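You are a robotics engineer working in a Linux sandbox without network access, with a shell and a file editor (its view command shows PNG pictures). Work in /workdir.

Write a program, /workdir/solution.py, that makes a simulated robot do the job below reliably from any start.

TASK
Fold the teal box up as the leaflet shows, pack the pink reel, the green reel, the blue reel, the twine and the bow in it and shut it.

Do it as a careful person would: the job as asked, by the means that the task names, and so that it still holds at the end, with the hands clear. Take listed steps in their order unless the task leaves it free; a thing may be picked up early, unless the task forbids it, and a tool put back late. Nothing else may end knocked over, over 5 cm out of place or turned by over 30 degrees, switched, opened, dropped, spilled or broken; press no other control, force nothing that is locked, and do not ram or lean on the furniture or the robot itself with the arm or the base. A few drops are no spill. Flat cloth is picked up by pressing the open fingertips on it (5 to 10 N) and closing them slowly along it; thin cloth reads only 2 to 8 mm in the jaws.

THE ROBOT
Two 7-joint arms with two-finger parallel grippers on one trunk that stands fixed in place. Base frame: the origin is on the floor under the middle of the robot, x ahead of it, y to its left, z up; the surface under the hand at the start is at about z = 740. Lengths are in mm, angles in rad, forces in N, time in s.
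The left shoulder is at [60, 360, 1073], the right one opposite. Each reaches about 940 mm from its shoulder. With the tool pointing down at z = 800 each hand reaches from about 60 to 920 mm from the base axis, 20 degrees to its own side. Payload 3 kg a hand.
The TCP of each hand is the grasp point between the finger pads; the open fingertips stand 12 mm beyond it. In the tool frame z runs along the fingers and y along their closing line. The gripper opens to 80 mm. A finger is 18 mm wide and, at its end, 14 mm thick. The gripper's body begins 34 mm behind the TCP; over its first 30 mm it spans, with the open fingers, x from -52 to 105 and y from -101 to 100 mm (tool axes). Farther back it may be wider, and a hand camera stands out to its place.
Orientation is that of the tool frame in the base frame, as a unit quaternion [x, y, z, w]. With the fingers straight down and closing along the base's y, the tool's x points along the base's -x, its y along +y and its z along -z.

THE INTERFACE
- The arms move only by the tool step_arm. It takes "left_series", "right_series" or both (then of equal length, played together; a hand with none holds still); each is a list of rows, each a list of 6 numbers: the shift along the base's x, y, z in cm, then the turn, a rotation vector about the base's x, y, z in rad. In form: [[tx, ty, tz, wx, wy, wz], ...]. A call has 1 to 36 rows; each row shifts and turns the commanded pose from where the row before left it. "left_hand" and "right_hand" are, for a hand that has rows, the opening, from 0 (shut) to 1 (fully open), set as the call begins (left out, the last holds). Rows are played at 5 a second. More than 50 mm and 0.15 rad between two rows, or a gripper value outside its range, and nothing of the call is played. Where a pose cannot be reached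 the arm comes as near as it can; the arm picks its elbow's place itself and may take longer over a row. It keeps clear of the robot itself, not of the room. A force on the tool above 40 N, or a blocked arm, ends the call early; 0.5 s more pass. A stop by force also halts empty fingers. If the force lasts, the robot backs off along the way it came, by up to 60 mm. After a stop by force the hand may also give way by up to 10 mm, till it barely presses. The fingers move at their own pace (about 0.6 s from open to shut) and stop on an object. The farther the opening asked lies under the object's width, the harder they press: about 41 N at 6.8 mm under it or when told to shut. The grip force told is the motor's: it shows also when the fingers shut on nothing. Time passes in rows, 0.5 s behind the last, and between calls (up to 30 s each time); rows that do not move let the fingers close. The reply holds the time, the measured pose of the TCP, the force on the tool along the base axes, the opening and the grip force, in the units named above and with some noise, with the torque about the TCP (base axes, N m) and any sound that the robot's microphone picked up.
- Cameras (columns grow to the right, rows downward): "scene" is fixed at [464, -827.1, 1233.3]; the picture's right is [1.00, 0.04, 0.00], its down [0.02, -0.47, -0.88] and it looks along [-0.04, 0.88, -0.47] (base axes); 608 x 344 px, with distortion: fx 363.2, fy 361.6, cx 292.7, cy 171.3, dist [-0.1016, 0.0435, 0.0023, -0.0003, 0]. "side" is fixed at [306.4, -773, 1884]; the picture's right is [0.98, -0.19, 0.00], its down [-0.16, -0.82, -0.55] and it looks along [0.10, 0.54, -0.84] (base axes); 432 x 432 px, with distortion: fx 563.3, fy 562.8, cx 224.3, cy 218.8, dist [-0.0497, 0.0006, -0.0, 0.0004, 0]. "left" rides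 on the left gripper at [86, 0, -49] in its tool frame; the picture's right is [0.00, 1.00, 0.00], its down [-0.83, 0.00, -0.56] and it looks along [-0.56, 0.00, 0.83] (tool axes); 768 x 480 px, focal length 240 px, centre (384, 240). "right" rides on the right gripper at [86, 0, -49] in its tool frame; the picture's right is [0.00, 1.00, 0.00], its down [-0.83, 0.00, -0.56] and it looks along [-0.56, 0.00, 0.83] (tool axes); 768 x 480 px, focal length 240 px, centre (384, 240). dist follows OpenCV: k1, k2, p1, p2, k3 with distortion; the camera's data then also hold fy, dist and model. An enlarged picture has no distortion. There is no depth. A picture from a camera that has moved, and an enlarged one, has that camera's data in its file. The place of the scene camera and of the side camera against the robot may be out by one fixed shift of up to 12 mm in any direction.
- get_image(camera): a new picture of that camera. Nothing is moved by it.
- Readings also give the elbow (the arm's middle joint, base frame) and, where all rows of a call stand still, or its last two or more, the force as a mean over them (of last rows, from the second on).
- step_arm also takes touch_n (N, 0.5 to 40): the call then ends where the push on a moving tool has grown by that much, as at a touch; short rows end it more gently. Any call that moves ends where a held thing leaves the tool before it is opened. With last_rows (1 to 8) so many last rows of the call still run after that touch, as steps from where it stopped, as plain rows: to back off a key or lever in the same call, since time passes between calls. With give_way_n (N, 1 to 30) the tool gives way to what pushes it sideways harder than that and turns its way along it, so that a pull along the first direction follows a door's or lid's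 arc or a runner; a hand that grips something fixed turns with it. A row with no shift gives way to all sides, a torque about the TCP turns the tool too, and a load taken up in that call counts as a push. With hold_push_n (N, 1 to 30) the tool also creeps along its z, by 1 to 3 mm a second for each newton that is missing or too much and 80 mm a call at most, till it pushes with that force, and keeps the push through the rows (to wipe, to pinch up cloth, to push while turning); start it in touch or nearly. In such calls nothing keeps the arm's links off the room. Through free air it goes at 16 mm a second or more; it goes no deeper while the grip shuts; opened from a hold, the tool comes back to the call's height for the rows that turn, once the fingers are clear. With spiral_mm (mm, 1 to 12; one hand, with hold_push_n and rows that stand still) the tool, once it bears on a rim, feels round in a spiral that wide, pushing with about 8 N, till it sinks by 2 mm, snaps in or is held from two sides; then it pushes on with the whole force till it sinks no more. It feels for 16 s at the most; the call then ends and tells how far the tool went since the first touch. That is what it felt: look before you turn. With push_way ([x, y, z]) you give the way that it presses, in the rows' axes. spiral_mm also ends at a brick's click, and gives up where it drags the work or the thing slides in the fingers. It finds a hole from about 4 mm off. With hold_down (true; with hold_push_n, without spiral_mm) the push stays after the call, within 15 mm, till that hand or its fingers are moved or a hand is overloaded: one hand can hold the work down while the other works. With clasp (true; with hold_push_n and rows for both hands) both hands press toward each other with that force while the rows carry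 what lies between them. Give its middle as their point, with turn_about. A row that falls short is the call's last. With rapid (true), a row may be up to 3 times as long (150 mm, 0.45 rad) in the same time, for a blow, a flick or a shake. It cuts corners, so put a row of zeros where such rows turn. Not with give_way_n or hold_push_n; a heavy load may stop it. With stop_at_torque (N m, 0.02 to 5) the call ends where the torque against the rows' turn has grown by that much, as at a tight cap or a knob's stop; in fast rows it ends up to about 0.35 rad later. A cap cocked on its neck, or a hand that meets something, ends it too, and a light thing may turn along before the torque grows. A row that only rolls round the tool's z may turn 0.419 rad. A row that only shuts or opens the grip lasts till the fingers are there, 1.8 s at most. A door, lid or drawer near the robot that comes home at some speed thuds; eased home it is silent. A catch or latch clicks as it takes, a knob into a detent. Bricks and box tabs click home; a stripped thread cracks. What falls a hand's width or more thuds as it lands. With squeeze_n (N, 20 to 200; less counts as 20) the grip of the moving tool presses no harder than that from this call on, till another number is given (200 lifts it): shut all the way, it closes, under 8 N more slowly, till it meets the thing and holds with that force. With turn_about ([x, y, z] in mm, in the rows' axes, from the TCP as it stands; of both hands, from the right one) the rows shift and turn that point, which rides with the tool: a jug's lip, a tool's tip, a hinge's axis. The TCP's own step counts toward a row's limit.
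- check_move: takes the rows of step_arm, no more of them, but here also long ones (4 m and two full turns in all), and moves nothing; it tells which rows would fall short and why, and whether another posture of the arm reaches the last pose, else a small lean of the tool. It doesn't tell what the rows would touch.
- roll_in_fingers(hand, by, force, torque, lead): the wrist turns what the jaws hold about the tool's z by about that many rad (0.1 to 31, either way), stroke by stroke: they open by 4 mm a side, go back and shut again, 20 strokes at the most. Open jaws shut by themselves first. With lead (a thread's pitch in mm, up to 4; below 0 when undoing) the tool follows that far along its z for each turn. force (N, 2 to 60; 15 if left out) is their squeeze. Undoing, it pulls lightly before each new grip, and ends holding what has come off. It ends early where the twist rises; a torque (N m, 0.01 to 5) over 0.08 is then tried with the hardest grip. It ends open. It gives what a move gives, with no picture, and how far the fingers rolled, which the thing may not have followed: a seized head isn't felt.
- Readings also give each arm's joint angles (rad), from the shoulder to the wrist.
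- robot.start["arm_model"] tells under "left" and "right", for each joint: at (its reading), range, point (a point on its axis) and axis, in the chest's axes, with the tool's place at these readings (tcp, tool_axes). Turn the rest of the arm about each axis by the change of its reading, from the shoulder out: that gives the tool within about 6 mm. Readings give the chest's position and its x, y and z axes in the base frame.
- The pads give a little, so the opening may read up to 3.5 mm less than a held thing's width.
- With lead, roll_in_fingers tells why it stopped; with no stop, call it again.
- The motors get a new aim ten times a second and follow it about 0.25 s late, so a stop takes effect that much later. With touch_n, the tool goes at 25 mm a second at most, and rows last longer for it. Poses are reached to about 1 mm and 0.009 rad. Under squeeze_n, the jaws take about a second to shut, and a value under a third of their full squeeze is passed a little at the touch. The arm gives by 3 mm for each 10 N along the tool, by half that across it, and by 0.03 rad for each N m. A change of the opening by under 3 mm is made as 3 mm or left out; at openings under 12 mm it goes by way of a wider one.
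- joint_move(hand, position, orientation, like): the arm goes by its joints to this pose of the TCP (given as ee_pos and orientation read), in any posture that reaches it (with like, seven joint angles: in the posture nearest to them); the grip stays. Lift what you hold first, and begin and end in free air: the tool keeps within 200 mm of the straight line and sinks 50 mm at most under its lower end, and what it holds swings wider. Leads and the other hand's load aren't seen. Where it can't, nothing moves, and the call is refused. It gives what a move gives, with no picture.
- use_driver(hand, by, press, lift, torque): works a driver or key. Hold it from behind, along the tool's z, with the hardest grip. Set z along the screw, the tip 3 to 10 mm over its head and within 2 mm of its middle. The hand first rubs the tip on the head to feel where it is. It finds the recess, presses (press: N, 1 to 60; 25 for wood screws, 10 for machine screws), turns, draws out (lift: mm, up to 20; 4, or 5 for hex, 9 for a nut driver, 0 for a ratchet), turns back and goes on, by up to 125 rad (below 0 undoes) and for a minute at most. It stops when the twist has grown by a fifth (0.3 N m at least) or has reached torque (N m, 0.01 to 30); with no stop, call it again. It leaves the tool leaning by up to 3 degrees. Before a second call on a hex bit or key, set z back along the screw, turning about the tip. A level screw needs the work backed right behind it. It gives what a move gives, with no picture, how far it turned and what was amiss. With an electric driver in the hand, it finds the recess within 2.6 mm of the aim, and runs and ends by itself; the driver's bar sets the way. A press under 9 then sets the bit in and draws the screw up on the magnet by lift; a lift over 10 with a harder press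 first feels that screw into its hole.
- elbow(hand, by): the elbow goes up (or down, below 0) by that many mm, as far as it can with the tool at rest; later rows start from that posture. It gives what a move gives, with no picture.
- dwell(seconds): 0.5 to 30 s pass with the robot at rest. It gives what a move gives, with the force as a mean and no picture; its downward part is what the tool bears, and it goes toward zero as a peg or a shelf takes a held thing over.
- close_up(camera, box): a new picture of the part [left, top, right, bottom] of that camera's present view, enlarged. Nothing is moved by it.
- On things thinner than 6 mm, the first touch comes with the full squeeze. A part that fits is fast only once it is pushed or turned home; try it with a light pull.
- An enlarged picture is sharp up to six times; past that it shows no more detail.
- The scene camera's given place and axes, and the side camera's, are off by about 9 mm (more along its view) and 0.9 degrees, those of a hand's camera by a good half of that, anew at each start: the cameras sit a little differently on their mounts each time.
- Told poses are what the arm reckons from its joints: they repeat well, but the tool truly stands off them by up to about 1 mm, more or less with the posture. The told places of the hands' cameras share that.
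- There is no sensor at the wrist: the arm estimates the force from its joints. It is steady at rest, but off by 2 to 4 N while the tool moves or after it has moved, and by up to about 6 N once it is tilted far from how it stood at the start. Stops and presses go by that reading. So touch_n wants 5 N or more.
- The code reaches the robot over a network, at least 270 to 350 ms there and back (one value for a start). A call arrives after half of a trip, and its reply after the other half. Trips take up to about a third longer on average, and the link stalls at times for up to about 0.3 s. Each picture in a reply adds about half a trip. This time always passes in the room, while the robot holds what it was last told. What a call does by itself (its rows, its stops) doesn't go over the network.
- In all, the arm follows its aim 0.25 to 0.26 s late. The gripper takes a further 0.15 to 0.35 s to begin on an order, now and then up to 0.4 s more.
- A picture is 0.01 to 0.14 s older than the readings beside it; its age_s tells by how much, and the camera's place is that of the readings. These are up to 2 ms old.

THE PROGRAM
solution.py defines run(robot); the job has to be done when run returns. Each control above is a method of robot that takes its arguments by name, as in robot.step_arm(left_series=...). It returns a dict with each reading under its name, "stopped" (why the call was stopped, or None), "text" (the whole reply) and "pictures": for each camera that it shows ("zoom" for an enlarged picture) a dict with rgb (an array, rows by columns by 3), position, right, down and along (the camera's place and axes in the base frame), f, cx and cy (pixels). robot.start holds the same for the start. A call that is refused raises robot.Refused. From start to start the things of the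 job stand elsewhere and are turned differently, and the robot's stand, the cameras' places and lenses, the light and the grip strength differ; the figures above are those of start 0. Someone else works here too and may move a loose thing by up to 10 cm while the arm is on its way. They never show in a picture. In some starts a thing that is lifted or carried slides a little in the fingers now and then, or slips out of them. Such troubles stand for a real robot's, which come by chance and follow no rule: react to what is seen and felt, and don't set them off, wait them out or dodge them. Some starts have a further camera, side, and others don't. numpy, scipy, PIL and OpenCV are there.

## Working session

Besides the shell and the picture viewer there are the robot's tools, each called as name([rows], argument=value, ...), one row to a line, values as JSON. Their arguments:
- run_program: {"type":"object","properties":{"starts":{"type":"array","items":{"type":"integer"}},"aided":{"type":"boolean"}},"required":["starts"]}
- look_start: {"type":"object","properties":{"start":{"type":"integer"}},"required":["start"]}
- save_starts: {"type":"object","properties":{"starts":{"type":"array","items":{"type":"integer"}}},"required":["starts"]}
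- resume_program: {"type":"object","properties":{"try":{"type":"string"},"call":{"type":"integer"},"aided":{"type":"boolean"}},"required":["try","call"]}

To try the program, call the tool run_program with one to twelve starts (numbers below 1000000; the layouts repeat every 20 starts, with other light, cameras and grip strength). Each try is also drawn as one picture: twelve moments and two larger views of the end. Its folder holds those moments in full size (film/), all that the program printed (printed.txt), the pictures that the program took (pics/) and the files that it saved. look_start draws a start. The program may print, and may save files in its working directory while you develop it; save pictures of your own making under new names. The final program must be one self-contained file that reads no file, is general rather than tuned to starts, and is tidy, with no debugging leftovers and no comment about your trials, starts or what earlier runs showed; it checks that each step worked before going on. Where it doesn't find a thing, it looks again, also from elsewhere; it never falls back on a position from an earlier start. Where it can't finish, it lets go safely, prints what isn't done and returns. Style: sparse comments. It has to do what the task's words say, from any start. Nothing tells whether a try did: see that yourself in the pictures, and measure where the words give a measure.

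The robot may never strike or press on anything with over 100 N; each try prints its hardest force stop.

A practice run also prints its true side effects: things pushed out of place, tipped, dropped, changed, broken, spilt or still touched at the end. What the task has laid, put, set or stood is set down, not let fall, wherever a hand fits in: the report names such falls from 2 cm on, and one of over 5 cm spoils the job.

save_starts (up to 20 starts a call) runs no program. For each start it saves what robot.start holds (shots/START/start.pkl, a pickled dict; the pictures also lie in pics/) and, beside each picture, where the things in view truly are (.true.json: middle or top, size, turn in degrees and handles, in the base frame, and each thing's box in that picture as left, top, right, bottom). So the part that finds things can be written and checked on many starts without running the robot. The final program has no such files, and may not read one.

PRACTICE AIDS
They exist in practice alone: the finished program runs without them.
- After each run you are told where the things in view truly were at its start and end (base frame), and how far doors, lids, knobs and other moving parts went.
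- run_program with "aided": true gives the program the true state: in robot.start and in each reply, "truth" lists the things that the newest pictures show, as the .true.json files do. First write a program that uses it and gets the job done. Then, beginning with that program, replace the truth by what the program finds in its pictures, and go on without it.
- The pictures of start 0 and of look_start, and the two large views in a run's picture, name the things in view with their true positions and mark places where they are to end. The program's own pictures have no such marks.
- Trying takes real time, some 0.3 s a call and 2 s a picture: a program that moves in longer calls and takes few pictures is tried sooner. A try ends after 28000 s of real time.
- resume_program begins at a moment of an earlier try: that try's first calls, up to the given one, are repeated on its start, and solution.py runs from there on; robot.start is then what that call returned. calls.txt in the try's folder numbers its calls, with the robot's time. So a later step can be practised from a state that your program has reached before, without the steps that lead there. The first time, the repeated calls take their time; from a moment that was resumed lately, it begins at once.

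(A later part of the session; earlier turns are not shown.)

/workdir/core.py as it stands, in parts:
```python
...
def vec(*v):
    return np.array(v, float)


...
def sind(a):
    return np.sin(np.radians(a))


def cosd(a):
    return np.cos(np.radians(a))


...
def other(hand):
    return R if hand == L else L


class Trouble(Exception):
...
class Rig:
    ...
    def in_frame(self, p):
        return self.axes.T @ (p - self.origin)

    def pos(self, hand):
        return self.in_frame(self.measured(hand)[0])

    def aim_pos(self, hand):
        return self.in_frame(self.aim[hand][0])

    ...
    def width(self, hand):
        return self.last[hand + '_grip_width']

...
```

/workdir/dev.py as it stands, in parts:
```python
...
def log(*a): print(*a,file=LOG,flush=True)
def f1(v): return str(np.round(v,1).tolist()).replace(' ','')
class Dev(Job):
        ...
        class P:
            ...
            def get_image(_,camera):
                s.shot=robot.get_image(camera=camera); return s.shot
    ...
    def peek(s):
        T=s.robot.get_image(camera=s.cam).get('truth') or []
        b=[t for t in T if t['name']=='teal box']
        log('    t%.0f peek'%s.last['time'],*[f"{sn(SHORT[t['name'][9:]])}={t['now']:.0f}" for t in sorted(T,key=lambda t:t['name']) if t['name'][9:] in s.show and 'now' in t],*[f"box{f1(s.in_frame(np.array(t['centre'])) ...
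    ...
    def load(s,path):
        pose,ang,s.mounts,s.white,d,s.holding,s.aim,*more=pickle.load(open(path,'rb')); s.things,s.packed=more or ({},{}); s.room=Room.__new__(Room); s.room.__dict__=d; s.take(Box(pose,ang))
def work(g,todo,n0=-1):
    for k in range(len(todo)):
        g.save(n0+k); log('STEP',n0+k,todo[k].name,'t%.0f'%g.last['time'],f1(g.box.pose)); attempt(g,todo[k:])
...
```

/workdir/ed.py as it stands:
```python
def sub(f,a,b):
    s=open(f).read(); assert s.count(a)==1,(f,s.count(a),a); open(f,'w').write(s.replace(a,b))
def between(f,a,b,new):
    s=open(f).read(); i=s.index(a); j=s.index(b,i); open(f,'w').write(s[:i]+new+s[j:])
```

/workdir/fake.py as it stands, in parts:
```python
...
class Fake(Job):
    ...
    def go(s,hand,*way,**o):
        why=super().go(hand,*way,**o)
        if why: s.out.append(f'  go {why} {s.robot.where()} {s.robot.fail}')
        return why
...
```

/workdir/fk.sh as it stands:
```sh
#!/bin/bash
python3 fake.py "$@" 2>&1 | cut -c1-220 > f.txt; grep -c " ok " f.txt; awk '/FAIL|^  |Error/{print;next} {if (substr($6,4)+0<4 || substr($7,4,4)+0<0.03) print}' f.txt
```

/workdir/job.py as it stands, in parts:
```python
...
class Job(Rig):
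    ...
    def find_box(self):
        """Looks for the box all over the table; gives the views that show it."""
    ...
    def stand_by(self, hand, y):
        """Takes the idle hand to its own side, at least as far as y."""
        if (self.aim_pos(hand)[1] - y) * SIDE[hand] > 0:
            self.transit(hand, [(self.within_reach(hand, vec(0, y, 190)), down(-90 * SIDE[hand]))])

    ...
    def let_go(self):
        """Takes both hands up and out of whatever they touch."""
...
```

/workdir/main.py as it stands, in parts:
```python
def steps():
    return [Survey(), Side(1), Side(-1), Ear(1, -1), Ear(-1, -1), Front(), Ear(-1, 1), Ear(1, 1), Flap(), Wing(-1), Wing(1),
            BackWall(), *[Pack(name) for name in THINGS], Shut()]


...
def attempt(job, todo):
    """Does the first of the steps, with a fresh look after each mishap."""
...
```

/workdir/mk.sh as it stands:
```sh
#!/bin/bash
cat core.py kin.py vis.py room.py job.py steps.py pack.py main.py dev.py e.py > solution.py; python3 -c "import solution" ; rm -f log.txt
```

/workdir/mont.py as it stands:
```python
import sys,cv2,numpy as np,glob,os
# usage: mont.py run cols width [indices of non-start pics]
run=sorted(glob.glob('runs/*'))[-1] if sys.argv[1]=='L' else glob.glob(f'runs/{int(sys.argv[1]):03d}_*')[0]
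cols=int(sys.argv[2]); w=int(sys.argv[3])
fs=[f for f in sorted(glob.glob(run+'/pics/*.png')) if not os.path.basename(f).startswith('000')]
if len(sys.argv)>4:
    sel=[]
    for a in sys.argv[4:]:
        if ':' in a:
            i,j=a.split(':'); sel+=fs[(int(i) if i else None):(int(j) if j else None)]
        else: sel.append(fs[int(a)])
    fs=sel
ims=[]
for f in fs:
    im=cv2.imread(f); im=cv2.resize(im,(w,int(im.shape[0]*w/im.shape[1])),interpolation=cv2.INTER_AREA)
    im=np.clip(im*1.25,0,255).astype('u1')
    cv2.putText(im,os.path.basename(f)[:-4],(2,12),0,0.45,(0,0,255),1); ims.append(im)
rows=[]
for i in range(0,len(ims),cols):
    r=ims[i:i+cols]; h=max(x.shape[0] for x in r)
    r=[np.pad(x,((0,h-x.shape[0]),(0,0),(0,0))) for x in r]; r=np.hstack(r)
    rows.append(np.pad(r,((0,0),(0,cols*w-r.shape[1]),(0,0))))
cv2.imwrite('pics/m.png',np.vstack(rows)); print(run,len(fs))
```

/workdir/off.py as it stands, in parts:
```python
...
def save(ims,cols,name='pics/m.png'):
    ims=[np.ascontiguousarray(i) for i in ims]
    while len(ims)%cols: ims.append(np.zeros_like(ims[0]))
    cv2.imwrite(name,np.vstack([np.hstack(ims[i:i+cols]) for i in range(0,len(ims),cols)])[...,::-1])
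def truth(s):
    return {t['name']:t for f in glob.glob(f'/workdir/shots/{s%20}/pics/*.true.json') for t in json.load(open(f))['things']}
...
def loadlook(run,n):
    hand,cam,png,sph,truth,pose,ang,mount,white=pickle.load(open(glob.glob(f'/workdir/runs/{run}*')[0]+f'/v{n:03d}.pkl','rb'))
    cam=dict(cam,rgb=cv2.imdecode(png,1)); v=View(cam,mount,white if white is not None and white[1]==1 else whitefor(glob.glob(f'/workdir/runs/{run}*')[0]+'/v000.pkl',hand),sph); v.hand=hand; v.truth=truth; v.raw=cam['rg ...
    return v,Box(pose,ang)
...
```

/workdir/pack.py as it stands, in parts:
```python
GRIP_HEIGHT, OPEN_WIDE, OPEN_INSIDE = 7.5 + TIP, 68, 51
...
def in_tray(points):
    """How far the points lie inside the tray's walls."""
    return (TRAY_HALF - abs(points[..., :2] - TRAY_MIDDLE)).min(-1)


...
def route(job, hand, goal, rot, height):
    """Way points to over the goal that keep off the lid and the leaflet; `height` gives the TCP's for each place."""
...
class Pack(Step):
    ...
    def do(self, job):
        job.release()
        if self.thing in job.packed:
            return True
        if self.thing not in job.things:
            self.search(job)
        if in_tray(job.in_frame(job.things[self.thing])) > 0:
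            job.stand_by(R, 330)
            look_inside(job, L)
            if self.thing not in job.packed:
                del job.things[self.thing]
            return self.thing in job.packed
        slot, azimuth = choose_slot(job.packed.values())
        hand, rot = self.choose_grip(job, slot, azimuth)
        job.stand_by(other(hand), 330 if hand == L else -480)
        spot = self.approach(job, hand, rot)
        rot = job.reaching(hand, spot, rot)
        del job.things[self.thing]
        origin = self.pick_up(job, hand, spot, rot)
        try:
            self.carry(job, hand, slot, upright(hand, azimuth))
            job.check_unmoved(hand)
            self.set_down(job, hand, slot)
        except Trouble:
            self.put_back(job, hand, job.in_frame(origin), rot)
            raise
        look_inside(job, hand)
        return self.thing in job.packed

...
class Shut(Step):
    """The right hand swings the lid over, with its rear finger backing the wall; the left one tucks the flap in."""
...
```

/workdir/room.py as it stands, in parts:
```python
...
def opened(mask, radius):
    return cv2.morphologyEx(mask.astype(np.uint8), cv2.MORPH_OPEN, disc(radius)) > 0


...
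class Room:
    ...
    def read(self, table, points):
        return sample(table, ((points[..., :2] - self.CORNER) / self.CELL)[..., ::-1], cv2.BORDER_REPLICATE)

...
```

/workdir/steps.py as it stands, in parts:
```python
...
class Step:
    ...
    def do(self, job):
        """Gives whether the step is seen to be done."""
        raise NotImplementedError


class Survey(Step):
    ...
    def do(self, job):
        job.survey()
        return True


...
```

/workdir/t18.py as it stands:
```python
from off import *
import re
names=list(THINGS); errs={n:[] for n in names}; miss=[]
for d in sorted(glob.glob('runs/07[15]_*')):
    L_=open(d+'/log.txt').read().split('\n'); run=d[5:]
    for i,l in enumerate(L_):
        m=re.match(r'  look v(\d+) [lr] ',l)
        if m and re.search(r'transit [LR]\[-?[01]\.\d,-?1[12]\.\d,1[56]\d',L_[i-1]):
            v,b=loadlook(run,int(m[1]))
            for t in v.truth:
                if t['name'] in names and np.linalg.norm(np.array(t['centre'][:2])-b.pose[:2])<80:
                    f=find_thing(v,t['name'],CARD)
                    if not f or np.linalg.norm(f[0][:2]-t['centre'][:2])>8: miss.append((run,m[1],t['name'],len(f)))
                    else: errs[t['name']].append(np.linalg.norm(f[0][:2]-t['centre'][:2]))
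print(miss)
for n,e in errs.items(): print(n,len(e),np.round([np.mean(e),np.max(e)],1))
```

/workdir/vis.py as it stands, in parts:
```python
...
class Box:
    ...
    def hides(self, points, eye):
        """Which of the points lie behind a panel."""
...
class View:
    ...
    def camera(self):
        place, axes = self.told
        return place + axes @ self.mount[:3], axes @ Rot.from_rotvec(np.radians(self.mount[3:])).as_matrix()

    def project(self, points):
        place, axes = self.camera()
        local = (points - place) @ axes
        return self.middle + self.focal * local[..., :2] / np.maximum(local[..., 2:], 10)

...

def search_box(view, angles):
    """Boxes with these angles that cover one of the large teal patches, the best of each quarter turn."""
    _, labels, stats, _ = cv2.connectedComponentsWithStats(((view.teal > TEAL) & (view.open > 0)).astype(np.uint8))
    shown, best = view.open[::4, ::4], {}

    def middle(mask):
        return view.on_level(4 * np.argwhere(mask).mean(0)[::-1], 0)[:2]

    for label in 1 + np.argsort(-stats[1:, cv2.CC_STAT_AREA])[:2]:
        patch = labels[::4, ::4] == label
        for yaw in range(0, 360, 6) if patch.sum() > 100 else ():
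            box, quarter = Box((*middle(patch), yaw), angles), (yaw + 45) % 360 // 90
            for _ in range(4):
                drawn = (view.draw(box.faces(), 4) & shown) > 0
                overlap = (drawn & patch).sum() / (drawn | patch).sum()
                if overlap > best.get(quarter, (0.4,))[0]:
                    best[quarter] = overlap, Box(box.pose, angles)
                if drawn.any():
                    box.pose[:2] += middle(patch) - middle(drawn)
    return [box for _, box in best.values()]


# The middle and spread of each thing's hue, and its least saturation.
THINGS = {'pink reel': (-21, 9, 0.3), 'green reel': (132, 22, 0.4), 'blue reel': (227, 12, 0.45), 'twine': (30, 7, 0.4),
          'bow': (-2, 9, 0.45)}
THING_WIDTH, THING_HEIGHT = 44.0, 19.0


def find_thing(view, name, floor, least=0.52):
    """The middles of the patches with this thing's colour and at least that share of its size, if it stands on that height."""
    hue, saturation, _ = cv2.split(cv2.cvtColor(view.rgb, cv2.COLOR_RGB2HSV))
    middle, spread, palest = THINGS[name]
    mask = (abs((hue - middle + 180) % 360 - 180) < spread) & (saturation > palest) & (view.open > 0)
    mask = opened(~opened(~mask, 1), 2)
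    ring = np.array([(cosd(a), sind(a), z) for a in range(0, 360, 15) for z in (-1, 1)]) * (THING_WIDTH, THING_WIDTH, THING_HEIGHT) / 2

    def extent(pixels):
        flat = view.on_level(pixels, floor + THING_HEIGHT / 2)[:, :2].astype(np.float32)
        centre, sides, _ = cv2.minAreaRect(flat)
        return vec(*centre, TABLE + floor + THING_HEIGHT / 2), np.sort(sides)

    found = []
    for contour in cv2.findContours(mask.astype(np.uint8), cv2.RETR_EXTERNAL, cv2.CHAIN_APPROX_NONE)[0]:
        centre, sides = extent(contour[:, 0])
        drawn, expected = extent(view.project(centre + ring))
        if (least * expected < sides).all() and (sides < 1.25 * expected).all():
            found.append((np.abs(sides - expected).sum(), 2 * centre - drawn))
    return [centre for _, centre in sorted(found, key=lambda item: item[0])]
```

```bash
cd /workdir && ./fk.sh 0,1 ; grep "^STEP 1[16]" runs/075_start104/log.txt runs/075_start108/log.txt; awk '$0~/ 99[0-9]\.| 100[0-9]\./' runs/075_start104/calls.txt | cut -c1-120 | head -12; head -3 runs/075_start104/calls.txt | cut -c1-150
```

```text
32
60/0 FAIL packing pink reel the arms would run into each other t963 h141 slides2 gap11@front_wall:turn_down/release lim0.18@near back ear:do/come_down['r4'] q2 0.27@back wall:do/release
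  ! packing pink reel the arms would run into each other @do/approach/transit/hop [ 509.19 -109.13  187.28] 
  ! packing pink reel the arms would run into each other @do/approach/transit/hop [ 509.19 -109.13  187.28] 
  ! packing pink reel the arms would run into each other @do/approach/transit/hop [ 509.19 -109.13  187.28] 
60/1 FAIL packing pink reel the arms would run into each other t1058 h176 slides2 gap8@far_side:look_over lim0.19@near back ear:do/come_down['r4'] q2 0.23@back wall:do/release
  ! packing pink reel the arms would run into each other @do/approach/transit/hop [ 517.6  -115.7   186.04] 
  ! packing pink reel the arms would run into each other @do/approach/transit/hop [ 517.6  -115.7   186.04] 
  ! packing pink reel the arms would run into each other @do/approach/transit/hop [ 517.6  -115.7   186.04] 
57/0 ok t1456 h222 slides7 gap10@front_wall:turn_down/release lim0.00@near front ear:slide/stand_by['r1'] q2 0.42@front wall:turn_down/release
57/1 ok t1597 h268 slides6 gap9@front_wall:turn_down/release lim0.00@near front ear:slide/stand_by['r1'] q2 0.40@front wall:turn_down/release
79/1 ok t1655 h297 slides8 gap8@front_wall:turn_down/release lim0.00@near back ear:slide/look_over['r1'] q2 0.35@back wall:do/release
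26/1 ok t1337 h205 slides2 gap1@far_side:look_over lim0.15@near back ear:do/come_down['r4'] q2 0.17@back wall:do/release
65/0 ok t1318 h178 slides4 gap8@front_wall:turn_down/release lim0.00@far front ear:slide/look_over['r1'] q2 0.18@back wall:do/release
65/1 ok t1395 h204 slides4 gap8@front_wall:turn_down/release lim0.00@far front ear:slide/look_over['r1'] q2 0.22@back wall:do/release
runs/075_start104/log.txt:STEP 11 packing the pink reel t998 [542.3,-101.5,182.3]
runs/075_start104/log.txt:STEP 16 shutting the lid t1283 [544.6,-100.2,182.5]
runs/075_start108/log.txt:STEP 11 packing the pink reel t1067 [489.5,75.8,181.3]
runs/075_start108/log.txt:STEP 16 shutting the lid t1339 [489.6,75.0,181.4]
425 991.8 s step_arm
426 994.6 s step_arm
427 996.9 s step_arm
428 998.2 s dwell
429 998.5 s get_image
430 1001.5 s joint_move
431 1003.4 s joint_move
432 1004.6 s step_arm
433 1006.4 s step_arm
434 1008.1 s joint_move
1 3.2 s joint_move
2 4.3 s joint_move
3 6.7 s joint_move
```

```bash
cd /workdir && python3 - <<'E'
from off import *
seen={}
for s in range(20):
    for n,t in truth(s).items():
        if 'teal' in n or n in THINGS or 'board' in n: continue
        c=t.get('centre') or t.get('top'); seen.setdefault(n,[]).append((s,*np.round(c).astype(int).tolist()))
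        seen.setdefault(n+' size',[]).append(tuple(np.round(t.get('size',[0])).astype(int).tolist()))
for n,v in seen.items(): print(n,sorted(set(v)))
E
python3 mont.py 2>&1 | tail -3; ls shots/0/pics
```

```text
box leaflet [(0, 735, 32, 873), (3, 838, -109, 873), (5, 716, -120, 873), (10, 868, -169, 873), (12, 773, -290, 873), (13, 867, -245, 873), (15, 845, -255, 873), (17, 674, -229, 873), (18, 822, -312, 873), (19, 743, -363, 873)]
box leaflet size [(420, 193, 265)]
yellow t-shirt [(2, 601, 409, 770), (5, 501, 609, 770), (8, 502, 609, 770), (10, 601, 509, 770), (11, 601, 509, 770), (12, 501, 459, 770), (16, 552, 459, 770), (17, 502, 559, 770), (18, 601, 459, 770)]
yellow t-shirt size [(0,)]
    run=sorted(glob.glob('runs/*'))[-1] if sys.argv[1]=='L' else glob.glob(f'runs/{int(sys.argv[1]):03d}_*')[0]
                                           ~~~~~~~~^^^
IndexError: list index out of range
000_left.json
000_left.png
000_left.true.json
000_right.json
000_right.png
000_right.true.json
000_scene.json
000_scene.png
000_scene.true.json
000_side.json
000_side.png
000_side.true.json
```

```bash
cd /workdir && python3 - <<'E'
from off import *
ims=[cv2.imread(f'shots/{s}/pics/000_scene.png')[...,::-1] for s in (0,1,4,8,13,16)]
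save(ims,3)
E
```

```text
(no output)
```

View /workdir/pics/m.png

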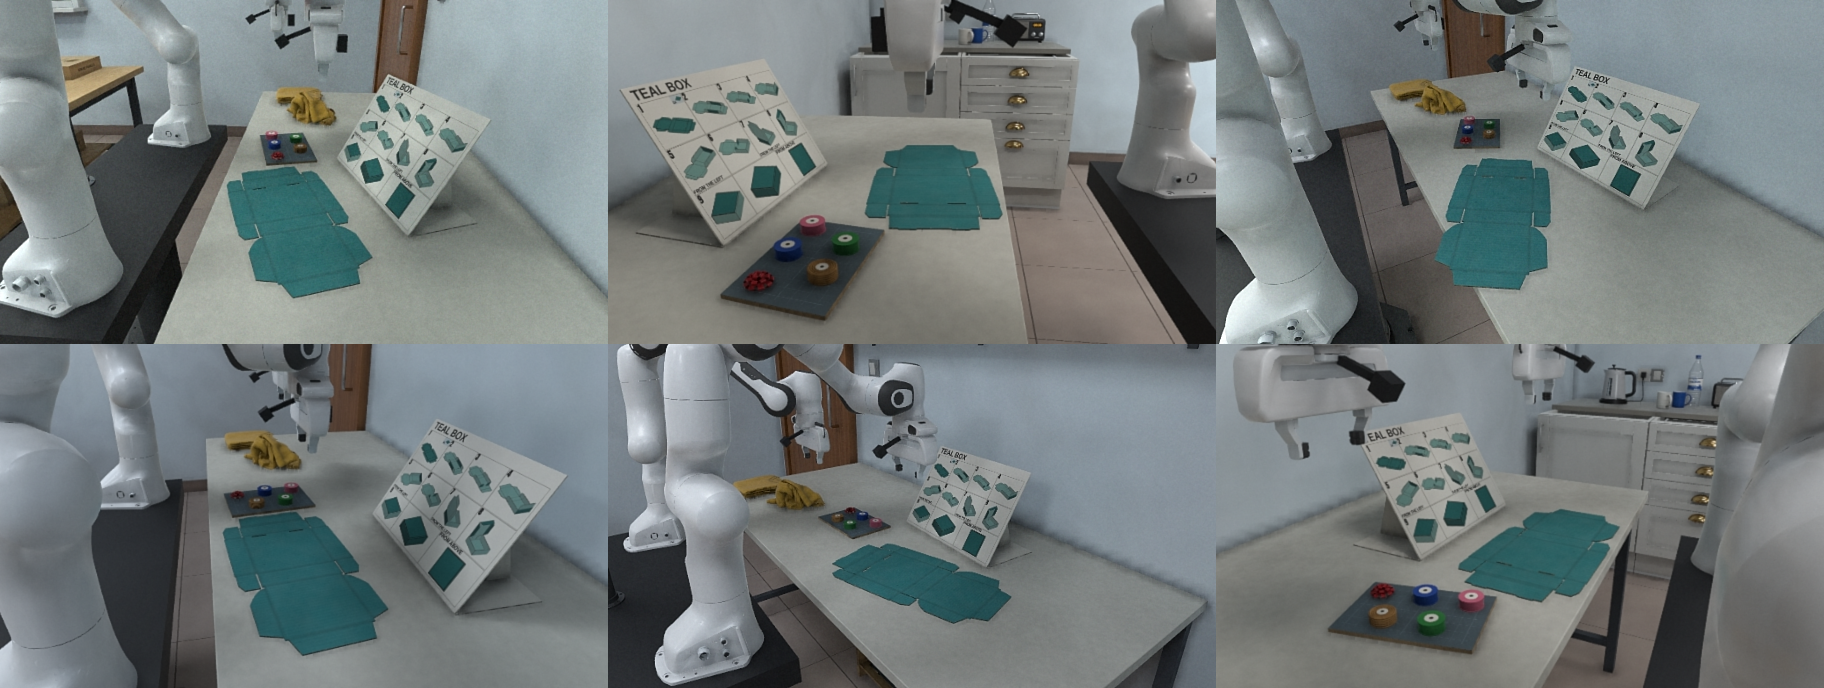

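```bash
cd /workdir && python3 - <<'E'
from ed import *
sub('pack.py',"        job.stand_by(other(hand), 330 if hand == L else -480)\n",
"        y = job.in_frame(job.things[self.thing])[1]\n        job.stand_by(other(hand), max(y, 0) + 330 if hand == L else min(y, -100) - 380)\n")
E
./fk.sh 0,1,2 60 48 21; cat > e.py <<'E'
def main(g):
    aim=dict(g.aim); g.load('/workdir/runs/075_start104/state_11.pkl'); g.aim=aim; g.holding=None
    carry=Pack.carry; done=set()
    drops={'pink reel':0.15,'green reel':0.6,'blue reel':0.93,'bow':0.8}
    def faulty(self,job,hand,goal,rot):
        if self.thing in drops and self.thing not in done:
            done.add(self.thing)
            def height(p): return GRIP_HEIGHT + np.interp(-in_tray(p), (55, 85), (65, 40))
            start = job.aim_pos(hand)
            way = [(vec(*start[:2], height(start)), None, 8)] + route(job, hand, goal, rot, height)
            k=int(len(way)*drops[self.thing])+1
            job.go(hand,*way[:k-1] or way[:1]); job.go(hand,*way[k-1:k+2],grip=60); job.go(hand,(job.aim_pos(hand),None),grip=0,rest=4)
            log('DROPPED',self.thing,f1(job.pos(hand)))
            T=job.robot.get_image(camera=hand).get('truth') or []
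            log('  now',[(t['name'],f1(job.in_frame(np.array(t['centre']))),t.get('tilt')) for t in T if t['name'] in THINGS])
            raise Trouble('it slipped out of the fingers')
        carry(self,job,hand,goal,rot)
    Pack.carry=faulty
    todo=steps()[12:]
    for k in range(len(todo)):
        if todo[k].name.endswith('twine'): g.things['twine']=g.things['twine']+vec(-70,70,0)
        g.save(11+k); log('STEP',11+k,todo[k].name,'t%.0f'%g.last['time'],f1(g.box.pose)); attempt(g,todo[k:])
E
./mk.sh
```

```text
9
60/2 ok t1415 h224 slides2 gap3@far_wing:look_over lim0.17@front wall:turn_down/release['r4'] q2 0.20@back wall:do/release
```

resume_program(try="075_start104", call=429, aided=true)

```text
start 104: the program ran to its end; ended at 1852 s after 497 calls; force stops 0; side effects: rb blue reel was dropped, not set down; rb bow was dropped, not set down; blue reel was let fall 5 cm into its place; bow was let fall 5 cm into its place; picture: runs/076_start104/film.png
truly, at the start (base frame, mm): teal box middle [536.0, -190.0, 741.0], turned 147.0 degrees; pink reel middle [636.0, 279.0, 757.0], turned 153.0 degrees; teal box inside top [535.0, -191.0, 743.0], turned 147.0 degrees; green reel middle [689.0, 205.0, 757.0], turned 153.0 degrees; blue reel middle [598.0, 204.0, 757.0], turned 153.0 degrees; twine middle [651.0, 130.0, 757.0], turned 153.0 degrees; bow middle [560.0, 129.0, 757.0], turned 153.0 degrees; teal box front wall middle [593.0, -101.0, 741.0], turned to -0.0 degrees (shut 90.0, open 0.0); teal box wall top middle [608.0, -79.0, 741.0], turned to -0.0 degrees (shut 90.0, open 0.0); teal box left front ear middle [687.0, -159.0, 741.0], turned to -0.0 degrees (shut 90.0, open 0.0); teal box inner wall middle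 [622.0, -56.0, 741.0], turned to 0.0 degrees (shut 90.0, open 0.0); teal box left side middle [629.0, -249.0, 741.0], turned to 0.0 degrees (shut 90.0, open 0.0); teal box right front ear middle [502.0, -40.0, 741.0], turned to -0.0 degrees (shut 90.0, open 0.0); teal box right side middle [444.0, -130.0, 741.0], turned to 0.0 degrees (shut 90.0, open 0.0); gift wrap work board middle [634.0, 186.0, 744.0], turned 153.0 degrees; teal box back wall middle [480.0, -279.0, 741.0], turned to -0.0 degrees (shut 90.0, open 0.0)
truly, at the end (base frame, mm): teal box middle [537.0, -97.0, 741.0], turned -177.0 degrees; pink reel middle [534.0, -96.0, 752.0], turned 63.0 degrees; teal box inside top [537.0, -99.0, 743.0], turned -177.0 degrees; green reel middle [499.0, -129.0, 752.0], turned -151.0 degrees; blue reel middle [581.0, -87.0, 752.0], turned 166.0 degrees; twine middle [569.0, -141.0, 752.0], turned 153.0 degrees; bow middle [513.0, 52.0, 749.0], turned -127.0 degrees; teal box right lid wing middle [465.0, -287.0, 815.0], turned to 92.4 degrees (shut 90.0, open 0.0); teal box lid flap middle [550.0, -361.0, 851.0], turned to 50.7 degrees (shut 90.0, open 0.0); teal box right back ear middle [481.0, -177.0, 765.0], turned to 93.2 degrees (shut 90.0, open 0.0); teal box right side middle [451.0, -102.0, 765.0], turned to 88.8 degrees (shut 90.0, open 0.0); teal box lid middle [547.0, -289.0, 798.0], turned to -0.4 degrees (shut 90.0, open 0.0); teal box back wall middle [542.0, -200.0, 752.0], turned to 27.4 degrees (shut 90.0, open 0.0); teal box left lid wing middle [627.0, -280.0, 815.0], turned to 95.2 degrees (shut 90.0, open 0.0); teal box right front ear middle [476.0, -22.0, 766.0], turned to 89.6 degrees (shut 90.0, open 0.0); teal box wall top middle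 [534.0, -19.0, 789.0], turned to 82.0 degrees (shut 90.0, open 0.0)
truly, parts that move: teal box front wall turns from 90 (shut) to 0 (open) degrees: -0 at the start, -0 to 90.8 on the way, 89.4 at the end; teal box wall top turns from 90 (shut) to 0 (open) degrees: -0 at the start, -0 to 98.5 on the way, 82 at the end; teal box left front ear turns from 90 (shut) to 0 (open) degrees: -0 at the start, -56.7 to 168.1 on the way, 89.6 at the end; teal box inner wall turns from 90 (shut) to 0 (open) degrees: 0 at the start, 0 to 108.7 on the way, 97 at the end; teal box left side turns from 90 (shut) to 0 (open) degrees: 0 at the start, 0 to 155.3 on the way, 88.8 at the end; teal box right front ear turns from 90 (shut) to 0 (open) degrees: -0 at the start, -67.2 to 171.7 on the way, 89.6 at the end; teal box right side turns from 90 (shut) to 0 (open) degrees: 0 at the start, 0 to 158.2 on the way, 88.8 at the end; teal box back wall turns from 90 (shut) to 0 (open) degrees: -0 at the start, -1.5 to 27.5 on the way, 27.4 at the end
Looking again: it slipped out of the fingers
Looking again: it slipped out of the fingers
Looking again: it slipped out of the fingers
Looking again: it was not where it had been seen
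Looking again: it slipped out of the fingers
Looking again: it was not found
Looking again: it was not found
Looking again: it was not found
TROUBLE it was not found t1852 ['       ~~~~~~~~~~^^^^^', '    self.search(job)', '  File "solution.py", line 1425, in search']
```

```bash
cd /workdir && grep -v "^    t" runs/076_start104/log.txt | sed 's/ [a-z+-]*=[-0-9/]*//g' | cut -c1-220 | head -70
```

```text
STEP 11 packing the pink reel t996 [542.3,-101.5,182.3]
DROPPED pink reel [-84.7,-292.8,59.4]
  now [('pink reel', '[-96.9,-330.9,27.0]', 30), ('green reel', '[-158.7,-300.4,17.0]', 0), ('blue reel', '[-67.8,-303.0,17.0]', 0), ('twine', '[-117.8,-227.0,17.0]', 0), ('bow', '[-26.8,-229.6,17.0]', 0)]
! t1034 it slipped out of the fingers @do/faulty
  find v3 moved[-3.8,5.1,0.7] err[-1.5,-0.6,-0.0]
  look v4 l moved[-0.2,0.6,-0.1] err[-1.4,-1.1,-0.2]
  look v8 check err[-1.4,-1.1,-0.2]
  look v9 l moved[-0.2,-0.4,0.0] err[-1.1,-0.8,-0.1]
STEP 12 packing the green reel t1146 [538.1,-96.2,182.9]
DROPPED green reel [-16.4,-60.6,84.7]
  now [('pink reel', '[4.1,-0.4,12.0]', 0), ('green reel', '[-28.4,-148.9,9.0]', 180), ('blue reel', '[-73.8,-296.9,17.0]', 0), ('twine', '[-124.0,-220.3,17.0]', 0), ('bow', '[-33.1,-223.8,17.0]', 0)]
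! t1181 it slipped out of the fingers @do/faulty
  find v13 moved[0.3,-0.2,0.1] err[-1.4,-0.5,0.0]
  look v14 l moved[-0.3,2.0,-0.2] err[-1.2,-2.6,-0.2]
  look v18 check err[-1.2,-2.6,-0.2]
  look v19 l moved[0.0,-0.6,0.1] err[-1.2,-2.0,-0.2]
STEP 13 packing the blue reel t1291 [538.1,-94.9,182.8]
DROPPED blue reel [-37.5,29.9,84.0]
  now [('pink reel', '[4.1,0.9,12.0]', 0), ('green reel', '[40.7,32.1,12.0]', 180), ('blue reel', '[-43.2,-5.8,12.0]', 0), ('twine', '[-123.9,-219.1,17.0]', 0), ('bow', '[-33.0,-222.6,17.0]', 0)]
! t1327 it slipped out of the fingers @do/faulty
  find v23 moved[0.3,-1.5,0.1] err[-1.5,-0.5,-0.0]
  look v24 l moved[-0.0,0.6,-0.2] err[-1.4,-1.2,-0.2]
  look v25 l moved[-0.1,-0.2,0.0] err[-1.4,-0.9,-0.2]
STEP 14 packing the twine t1376 [538.3,-96.0,182.8]
! t1386 it was not where it had been seen @do/approach
  find v28 moved[0.2,-0.7,0.2] err[-1.5,-0.2,-0.1]
  look v31 check err[-1.5,-0.2,-0.1]
  look v32 l moved[0.1,0.8,-0.1] err[-1.7,-1.0,-0.2]
STEP 15 packing the bow t1479 [538.6,-95.9,182.8]
DROPPED bow [40.8,-28.0,84.8]
  now [('pink reel', '[4.6,-0.1,12.0]', 0), ('green reel', '[41.2,31.1,12.0]', 180), ('blue reel', '[-42.7,-6.8,12.0]', 0), ('twine', '[-28.1,46.5,12.0]', 0), ('bow', '[18.4,-149.0,9.0]', 180)]
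! t1512 it slipped out of the fingers @do/faulty
  find v36 moved[-0.0,-0.8,0.2] err[-1.6,-0.3,-0.1]
  look v37 l moved[0.2,1.1,-0.2] err[-1.9,-1.3,-0.3]
! t1609 it was not found @do/search
  find v45 moved[-0.2,-0.9,0.2] err[-1.6,-0.4,-0.0]
  look v46 l moved[0.2,1.0,-0.2] err[-1.9,-1.3,-0.2]
! t1689 it was not found @do/search
  find v54 moved[-0.4,-1.0,0.2] err[-1.4,-0.3,-0.0]
  look v55 l moved[0.4,1.1,-0.2] err[-1.9,-1.4,-0.2]
! t1769 it was not found @do/search
  find v63 moved[-0.5,-1.0,0.2] err[-1.3,-0.4,-0.1]
  look v64 l moved[0.9,0.8,-0.2] err[-2.3,-1.2,-0.2]
! END it was not found
```

```bash
cd /workdir && python3 - <<'E'
from off import *
ims=[]
for n in (37,38,39,40,41,42):
    v,b=loadlook('076',n); t=[t for t in v.truth if t['name']=='bow']
    c=vec(513,52,749); u=np.round(v.project(c)).astype(int); u=np.clip(u,(60,60),(708,420))
    ims.append(cv2.resize(v.raw[u[1]-60:u[1]+60,u[0]-60:u[0]+60],None,fx=3,fy=3,interpolation=cv2.INTER_CUBIC))
save(ims,3)
E
```

```text
(no output)
```

View /workdir/pics/m.png

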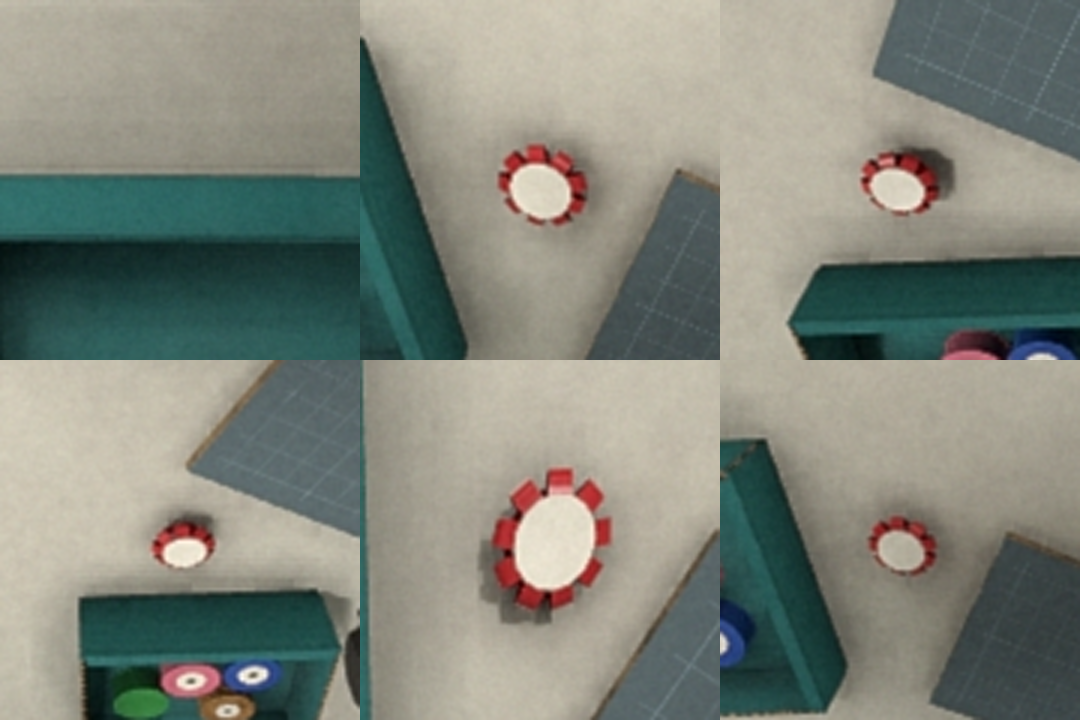

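```bash
cd /workdir && cat > t19.py <<'E'
from off import *
import multiprocessing as mp
cv2.setNumThreads(1)
src=open('vis.py').read(); src=src[src.index('def find_thing'):src.index('def search_box') if src.index('def search_box')>src.index('def find_thing') else None]
VAR={'old':"opened(~opened(~mask, 1), 2)",'c3':"~opened(~mask, 3)",'c3o1':"opened(~opened(~mask, 3), 1)",'c4o1':"opened(~opened(~mask, 4), 1)",'c2':"~opened(~mask, 2)"}
F={}
for k,e in VAR.items():
    ns=dict(globals()); exec(src.replace("opened(~opened(~mask, 1), 2)",e),ns); F[k]=ns['find_thing']
def one(f):
    run=f.split('/')[1]; n=int(f[-7:-4])
    if n<6 and not run.startswith('076'): return []
    v,b=loadlook(run,n); out=[]
    for t in v.truth or []:
        if t['name']=='bow' and t['centre'][2]<765:
            c=np.array(t['centre']); u=v.project(c)
            if not (30<u[0]<738 and 30<u[1]<420) or not v.open[int(u[1]),int(u[0])] or b.hides(c[None]+(0,0,9),v.camera()[0])[0]: continue
            d=np.linalg.norm(c-v.camera()[0])
            for k in VAR:
                r=F[k](v,'bow',c[2]-749.5); e=[np.linalg.norm(p[:2]-c[:2]) for p in r]
                out.append((k,(t.get('tilt',0)>90,d<280),min(e,default=99),sum(x>15 for x in e)))
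    return out
with mp.Pool() as P: res=sum(P.map(one,glob.glob('runs/07[56]_*/v*.pkl')),[])
for g in sorted({r[1] for r in res}):
    for k in VAR:
        e=np.array([r[2] for r in res if r[0]==k and r[1]==g]); print('flip,near',g,k,len(e),'found',(e<15).sum(),np.round([e[e<15].mean(),e[e<15].max()],1) if (e<15).any() else '','false',sum(r[3] for r in res if r[0]==k and r[1]==g))
E
python3 t19.py | sed 's/np.True_/T/g; s/np.False_/F/g'
```

```text
flip,near (False, F) old 101 found 91 [ 4.6 11.5] false 0
flip,near (False, F) c3 101 found 91 [ 4.8 11.2] false 1
flip,near (False, F) c3o1 101 found 91 [ 4.8 11.6] false 1
flip,near (False, F) c4o1 101 found 91 [ 4.8 11.6] false 1
flip,near (False, F) c2 101 found 91 [ 4.8 11.2] false 1
flip,near (False, T) old 94 found 85 [ 5.2 11.5] false 0
flip,near (False, T) c3 94 found 85 [ 5.2 11.1] false 0
flip,near (False, T) c3o1 94 found 85 [ 5.2 11.3] false 0
flip,near (False, T) c4o1 94 found 85 [ 5.2 11.3] false 0
flip,near (False, T) c2 94 found 85 [ 5.2 11.1] false 0
flip,near (True, F) old 32 found 0  false 0
flip,near (True, F) c3 32 found 24 [4.2 6.3] false 0
flip,near (True, F) c3o1 32 found 10 [5.5 8.1] false 0
flip,near (True, F) c4o1 32 found 12 [4.7 7.9] false 0
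flip,near (True, F) c2 32 found 19 [4.6 6.3] false 0
```

```bash
cd /workdir && python3 - <<'E'
from ed import *
sub('vis.py',"    mask = opened(~opened(~mask, 1), 2)\n","    mask = ~opened(~mask, 3) if name == 'bow' else opened(~opened(~mask, 1), 2)  # upside down, the bow shows only a fringe\n")
s=open('t19.py').read()
s=s[:s.index('VAR=')]+'''VAR={f'{a},{b},{w}':f"np.array([({w}*cosd(a), {w}*sind(a), z) for a in range(0, 360, 15) for z in ({a},{b})])" for a,b,w in ((-9.5,9.5,22),(-9.5,3,22),(-9.5,-2,22),(-9.5,-5,22),(-7,0,22))}
F={}
import re
for k,e in VAR.items():
    ns=dict(globals()); exec(re.sub(r"ring = .*","ring = "+e,src),ns); F[k]=ns['find_thing']
'''+s[s.index('def one'):]
open('t19.py','w').write(s)
E
python3 t19.py | sed 's/np.True_/T/g; s/np.False_/F/g'
```

```text
flip,near (False, F) -9.5,9.5,22 101 found 91 [ 4.8 11.2] false 1
flip,near (False, F) -9.5,3,22 101 found 99 [ 3.6 11.8] false 2
flip,near (False, F) -9.5,-2,22 101 found 91 [ 4.7 14.3] false 10
flip,near (False, F) -9.5,-5,22 101 found 84 [ 5.3 14.8] false 11
flip,near (False, F) -7,0,22 101 found 99 [ 3.9 13.4] false 2
flip,near (False, T) -9.5,9.5,22 94 found 85 [ 5.2 11.1] false 0
flip,near (False, T) -9.5,3,22 94 found 86 [ 2.2 12.2] false 0
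flip,near (False, T) -9.5,-2,22 94 found 85 [2.4 9.6] false 1
flip,near (False, T) -9.5,-5,22 94 found 86 [ 3.5 13.3] false 1
flip,near (False, T) -7,0,22 94 found 86 [ 1.9 13.2] false 0
flip,near (True, F) -9.5,9.5,22 32 found 24 [4.2 6.3] false 0
flip,near (True, F) -9.5,3,22 32 found 24 [2.  2.7] false 0
flip,near (True, F) -9.5,-2,22 32 found 24 [1.5 3.1] false 0
flip,near (True, F) -9.5,-5,22 32 found 25 [2.3 4.7] false 0
flip,near (True, F) -7,0,22 32 found 24 [1.8 2.6] false 0
```

```bash
cd /workdir && python3 - <<'E'
from ed import *
between('vis.py',"# The middle and spread of each","THING_WIDTH, THING_HEIGHT =",'''# The middle and spread of each thing's hue, its least saturation, and up to which height it has its full width.
THINGS = {'pink reel': (-21, 9, 0.3, 19), 'green reel': (132, 22, 0.4, 19), 'blue reel': (227, 12, 0.45, 19),
          'twine': (30, 7, 0.4, 19), 'bow': (-2, 9, 0.45, 11.5)}
''')
sub('vis.py',"middle, spread, palest = THINGS[name]","middle, spread, palest, top = THINGS[name]")
between('vis.py',"    ring = np.array([(cosd(a)","\n    def extent",'''    ring = np.array([(THING_WIDTH / 2 * cosd(a), THING_WIDTH / 2 * sind(a), z - THING_HEIGHT / 2)
                     for a in range(0, 360, 15) for z in (0, top)])
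''')
E
python3 t18.py; grep -n "" runs/076_start104/calls.txt | awk '$2>1505 && $2<1540' | head; grep -c "" runs/076_start104/calls.txt;  awk '$2>1508 && $2<1516' runs/076_start104/calls.txt
```

```text
[]
pink reel 65 [1.  2.2]
green reel 52 [1.8 4. ]
blue reel 39 [2.2 4.4]
twine 26 [1.  1.9]
bow 13 [1.7 4.1]
705:705 1507.7 s step_arm
706:706 1509.1 s step_arm
707:707 1511.8 s step_arm
708:708 1512.1 s get_image
709:709 1514.7 s step_arm
710:710 1517.5 s step_arm
711:711 1519.0 s joint_move
712:712 1521.7 s joint_move
713:713 1523.5 s joint_move
714:714 1525.3 s step_arm
926
706 1509.1 s step_arm
707 1511.8 s step_arm
708 1512.1 s get_image
709 1514.7 s step_arm
```

```bash
cd /workdir && cat > e.py <<'E'
def main(g):
    aim=dict(g.aim); g.load('/workdir/runs/076_start104/state_15.pkl'); g.aim=aim; g.holding=None
    del g.things['bow']; g.let_go(); g.find_box()
    tuck=Shut.tuck; do=Shut.do; n=[0]
    def bad(self,e,way,r=32.0,off=0.0,step=2.5):
        if n[0]==1 and e: p,rot,_=tuck(self,161,212,32,22); return p+(0,-way/100,0),rot,10
        return tuck(self,e,way,r,off,step)
    def do2(self,job):
        n[0]+=1; log('SHUT',n[0]); job.chunk=6 if n[0]>1 else 0; job.cam='left'
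        try: return do(self,job)
        finally: job.chunk=0; job.peek()
    Shut.tuck=bad; Shut.do=do2
    work(g,steps()[16:],15)
E
./mk.sh
```

```text
(no output)
```

resume_program(try="076_start104", call=708, aided=true)

```text
start 104: the program ran to its end; ended at 2046 s after 261 calls; force stops 4, the hardest at 45 N; side effects: rb blue reel was dropped, not set down; blue reel was let fall 5 cm into its place; picture: runs/077_start104/film.png
truly, at the start (base frame, mm): teal box middle [536.0, -190.0, 741.0], turned 147.0 degrees; pink reel middle [636.0, 279.0, 757.0], turned 153.0 degrees; teal box inside top [535.0, -191.0, 743.0], turned 147.0 degrees; green reel middle [689.0, 205.0, 757.0], turned 153.0 degrees; blue reel middle [598.0, 204.0, 757.0], turned 153.0 degrees; twine middle [651.0, 130.0, 757.0], turned 153.0 degrees; bow middle [560.0, 129.0, 757.0], turned 153.0 degrees; teal box front wall middle [593.0, -101.0, 741.0], turned to -0.0 degrees (shut 90.0, open 0.0); teal box wall top middle [608.0, -79.0, 741.0], turned to -0.0 degrees (shut 90.0, open 0.0); teal box left front ear middle [687.0, -159.0, 741.0], turned to -0.0 degrees (shut 90.0, open 0.0); teal box inner wall middle [622.0, -56.0, 741.0], turned to 0.0 degrees (shut 90.0, open 0.0); teal box left side middle [629.0, -249.0, 741.0], turned to 0.0 degrees (shut 90.0, open 0.0); teal box right front ear middle [502.0, -40.0, 741.0], turned to -0.0 degrees (shut 90.0, open 0.0); teal box right side middle [444.0, -130.0, 741.0], turned to 0.0 degrees (shut 90.0, open 0.0); gift wrap work board middle [634.0, 186.0, 744.0], turned 153.0 degrees; teal box back wall middle [480.0, -279.0, 741.0], turned to -0.0 degrees (shut 90.0, open 0.0)
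truly, at the end (base frame, mm): teal box middle [536.0, -34.0, 741.0], turned -175.0 degrees; teal box inside top [536.0, -35.0, 743.0], turned -175.0 degrees; blue reel middle [580.0, -25.0, 752.0], turned 164.0 degrees; twine middle [563.0, -65.0, 752.0], turned 169.0 degrees; bow middle [497.0, -7.0, 761.0], turned -99.0 degrees; teal box lid flap middle [540.0, -89.0, 935.0], turned to 50.0 degrees (shut 90.0, open 0.0); teal box lid middle [544.0, -125.0, 853.0], turned to 52.0 degrees (shut 90.0, open 0.0); teal box left lid wing middle [622.0, -100.0, 852.0], turned to 95.2 degrees (shut 90.0, open 0.0); teal box right lid wing middle [460.0, -114.0, 851.0], turned to 89.2 degrees (shut 90.0, open 0.0); teal box wall top middle [529.0, 45.0, 789.0], turned to 83.9 degrees (shut 90.0, open 0.0); teal box inner wall middle [529.0, 41.0, 766.0], turned to 95.1 degrees (shut 90.0, open 0.0); teal box front wall middle [528.0, 48.0, 765.0], turned to 89.4 degrees (shut 90.0, open 0.0); teal box back wall middle [544.0, -129.0, 760.0], turned to 52.2 degrees (shut 90.0, open 0.0); teal box left front ear middle [586.0, 49.0, 765.0], turned to 89.6 degrees (shut 90.0, open 0.0); teal box left back ear middle [602.0, -105.0, 765.0], turned to 93.0 degrees (shut 90.0, open 0.0); teal box right back ear middle [482.0, -115.0, 765.0], turned to 93.4 degrees (shut 90.0, open 0.0)
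truly, parts that move: teal box front wall turns from 90 (shut) to 0 (open) degrees: -0 at the start, -0 to 90.6 on the way, 89.4 at the end; teal box wall top turns from 90 (shut) to 0 (open) degrees: -0 at the start, -0 to 83.9 on the way, 83.9 at the end; teal box left front ear turns from 90 (shut) to 0 (open) degrees: -0 at the start, -0 to 90.9 on the way, 89.6 at the end; teal box inner wall turns from 90 (shut) to 0 (open) degrees: 0 at the start, 0 to 97.1 on the way, 95.1 at the end; teal box left side turns from 90 (shut) to 0 (open) degrees: 0 at the start, 0 to 89.4 on the way, 89.4 at the end; teal box right front ear turns from 90 (shut) to 0 (open) degrees: -0 at the start, -0 to 89.6 on the way, 89.6 at the end; teal box right side turns from 90 (shut) to 0 (open) degrees: 0 at the start, 0 to 88.9 on the way, 88.9 at the end; teal box back wall turns from 90 (shut) to 0 (open) degrees: -0 at the start, -0 to 90.6 on the way, 52.2 at the end
Looking again: a hand met more force than it should
Looking again: a hand met more force than it should
Looking again: a hand met more force than it should
TROUBLE a hand met more force than it should t2046 ['  File "solution.py", line 1656, in move', '  File "solution.py", line 170, in move', '  File "solution.py", line 149, in stop']
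```

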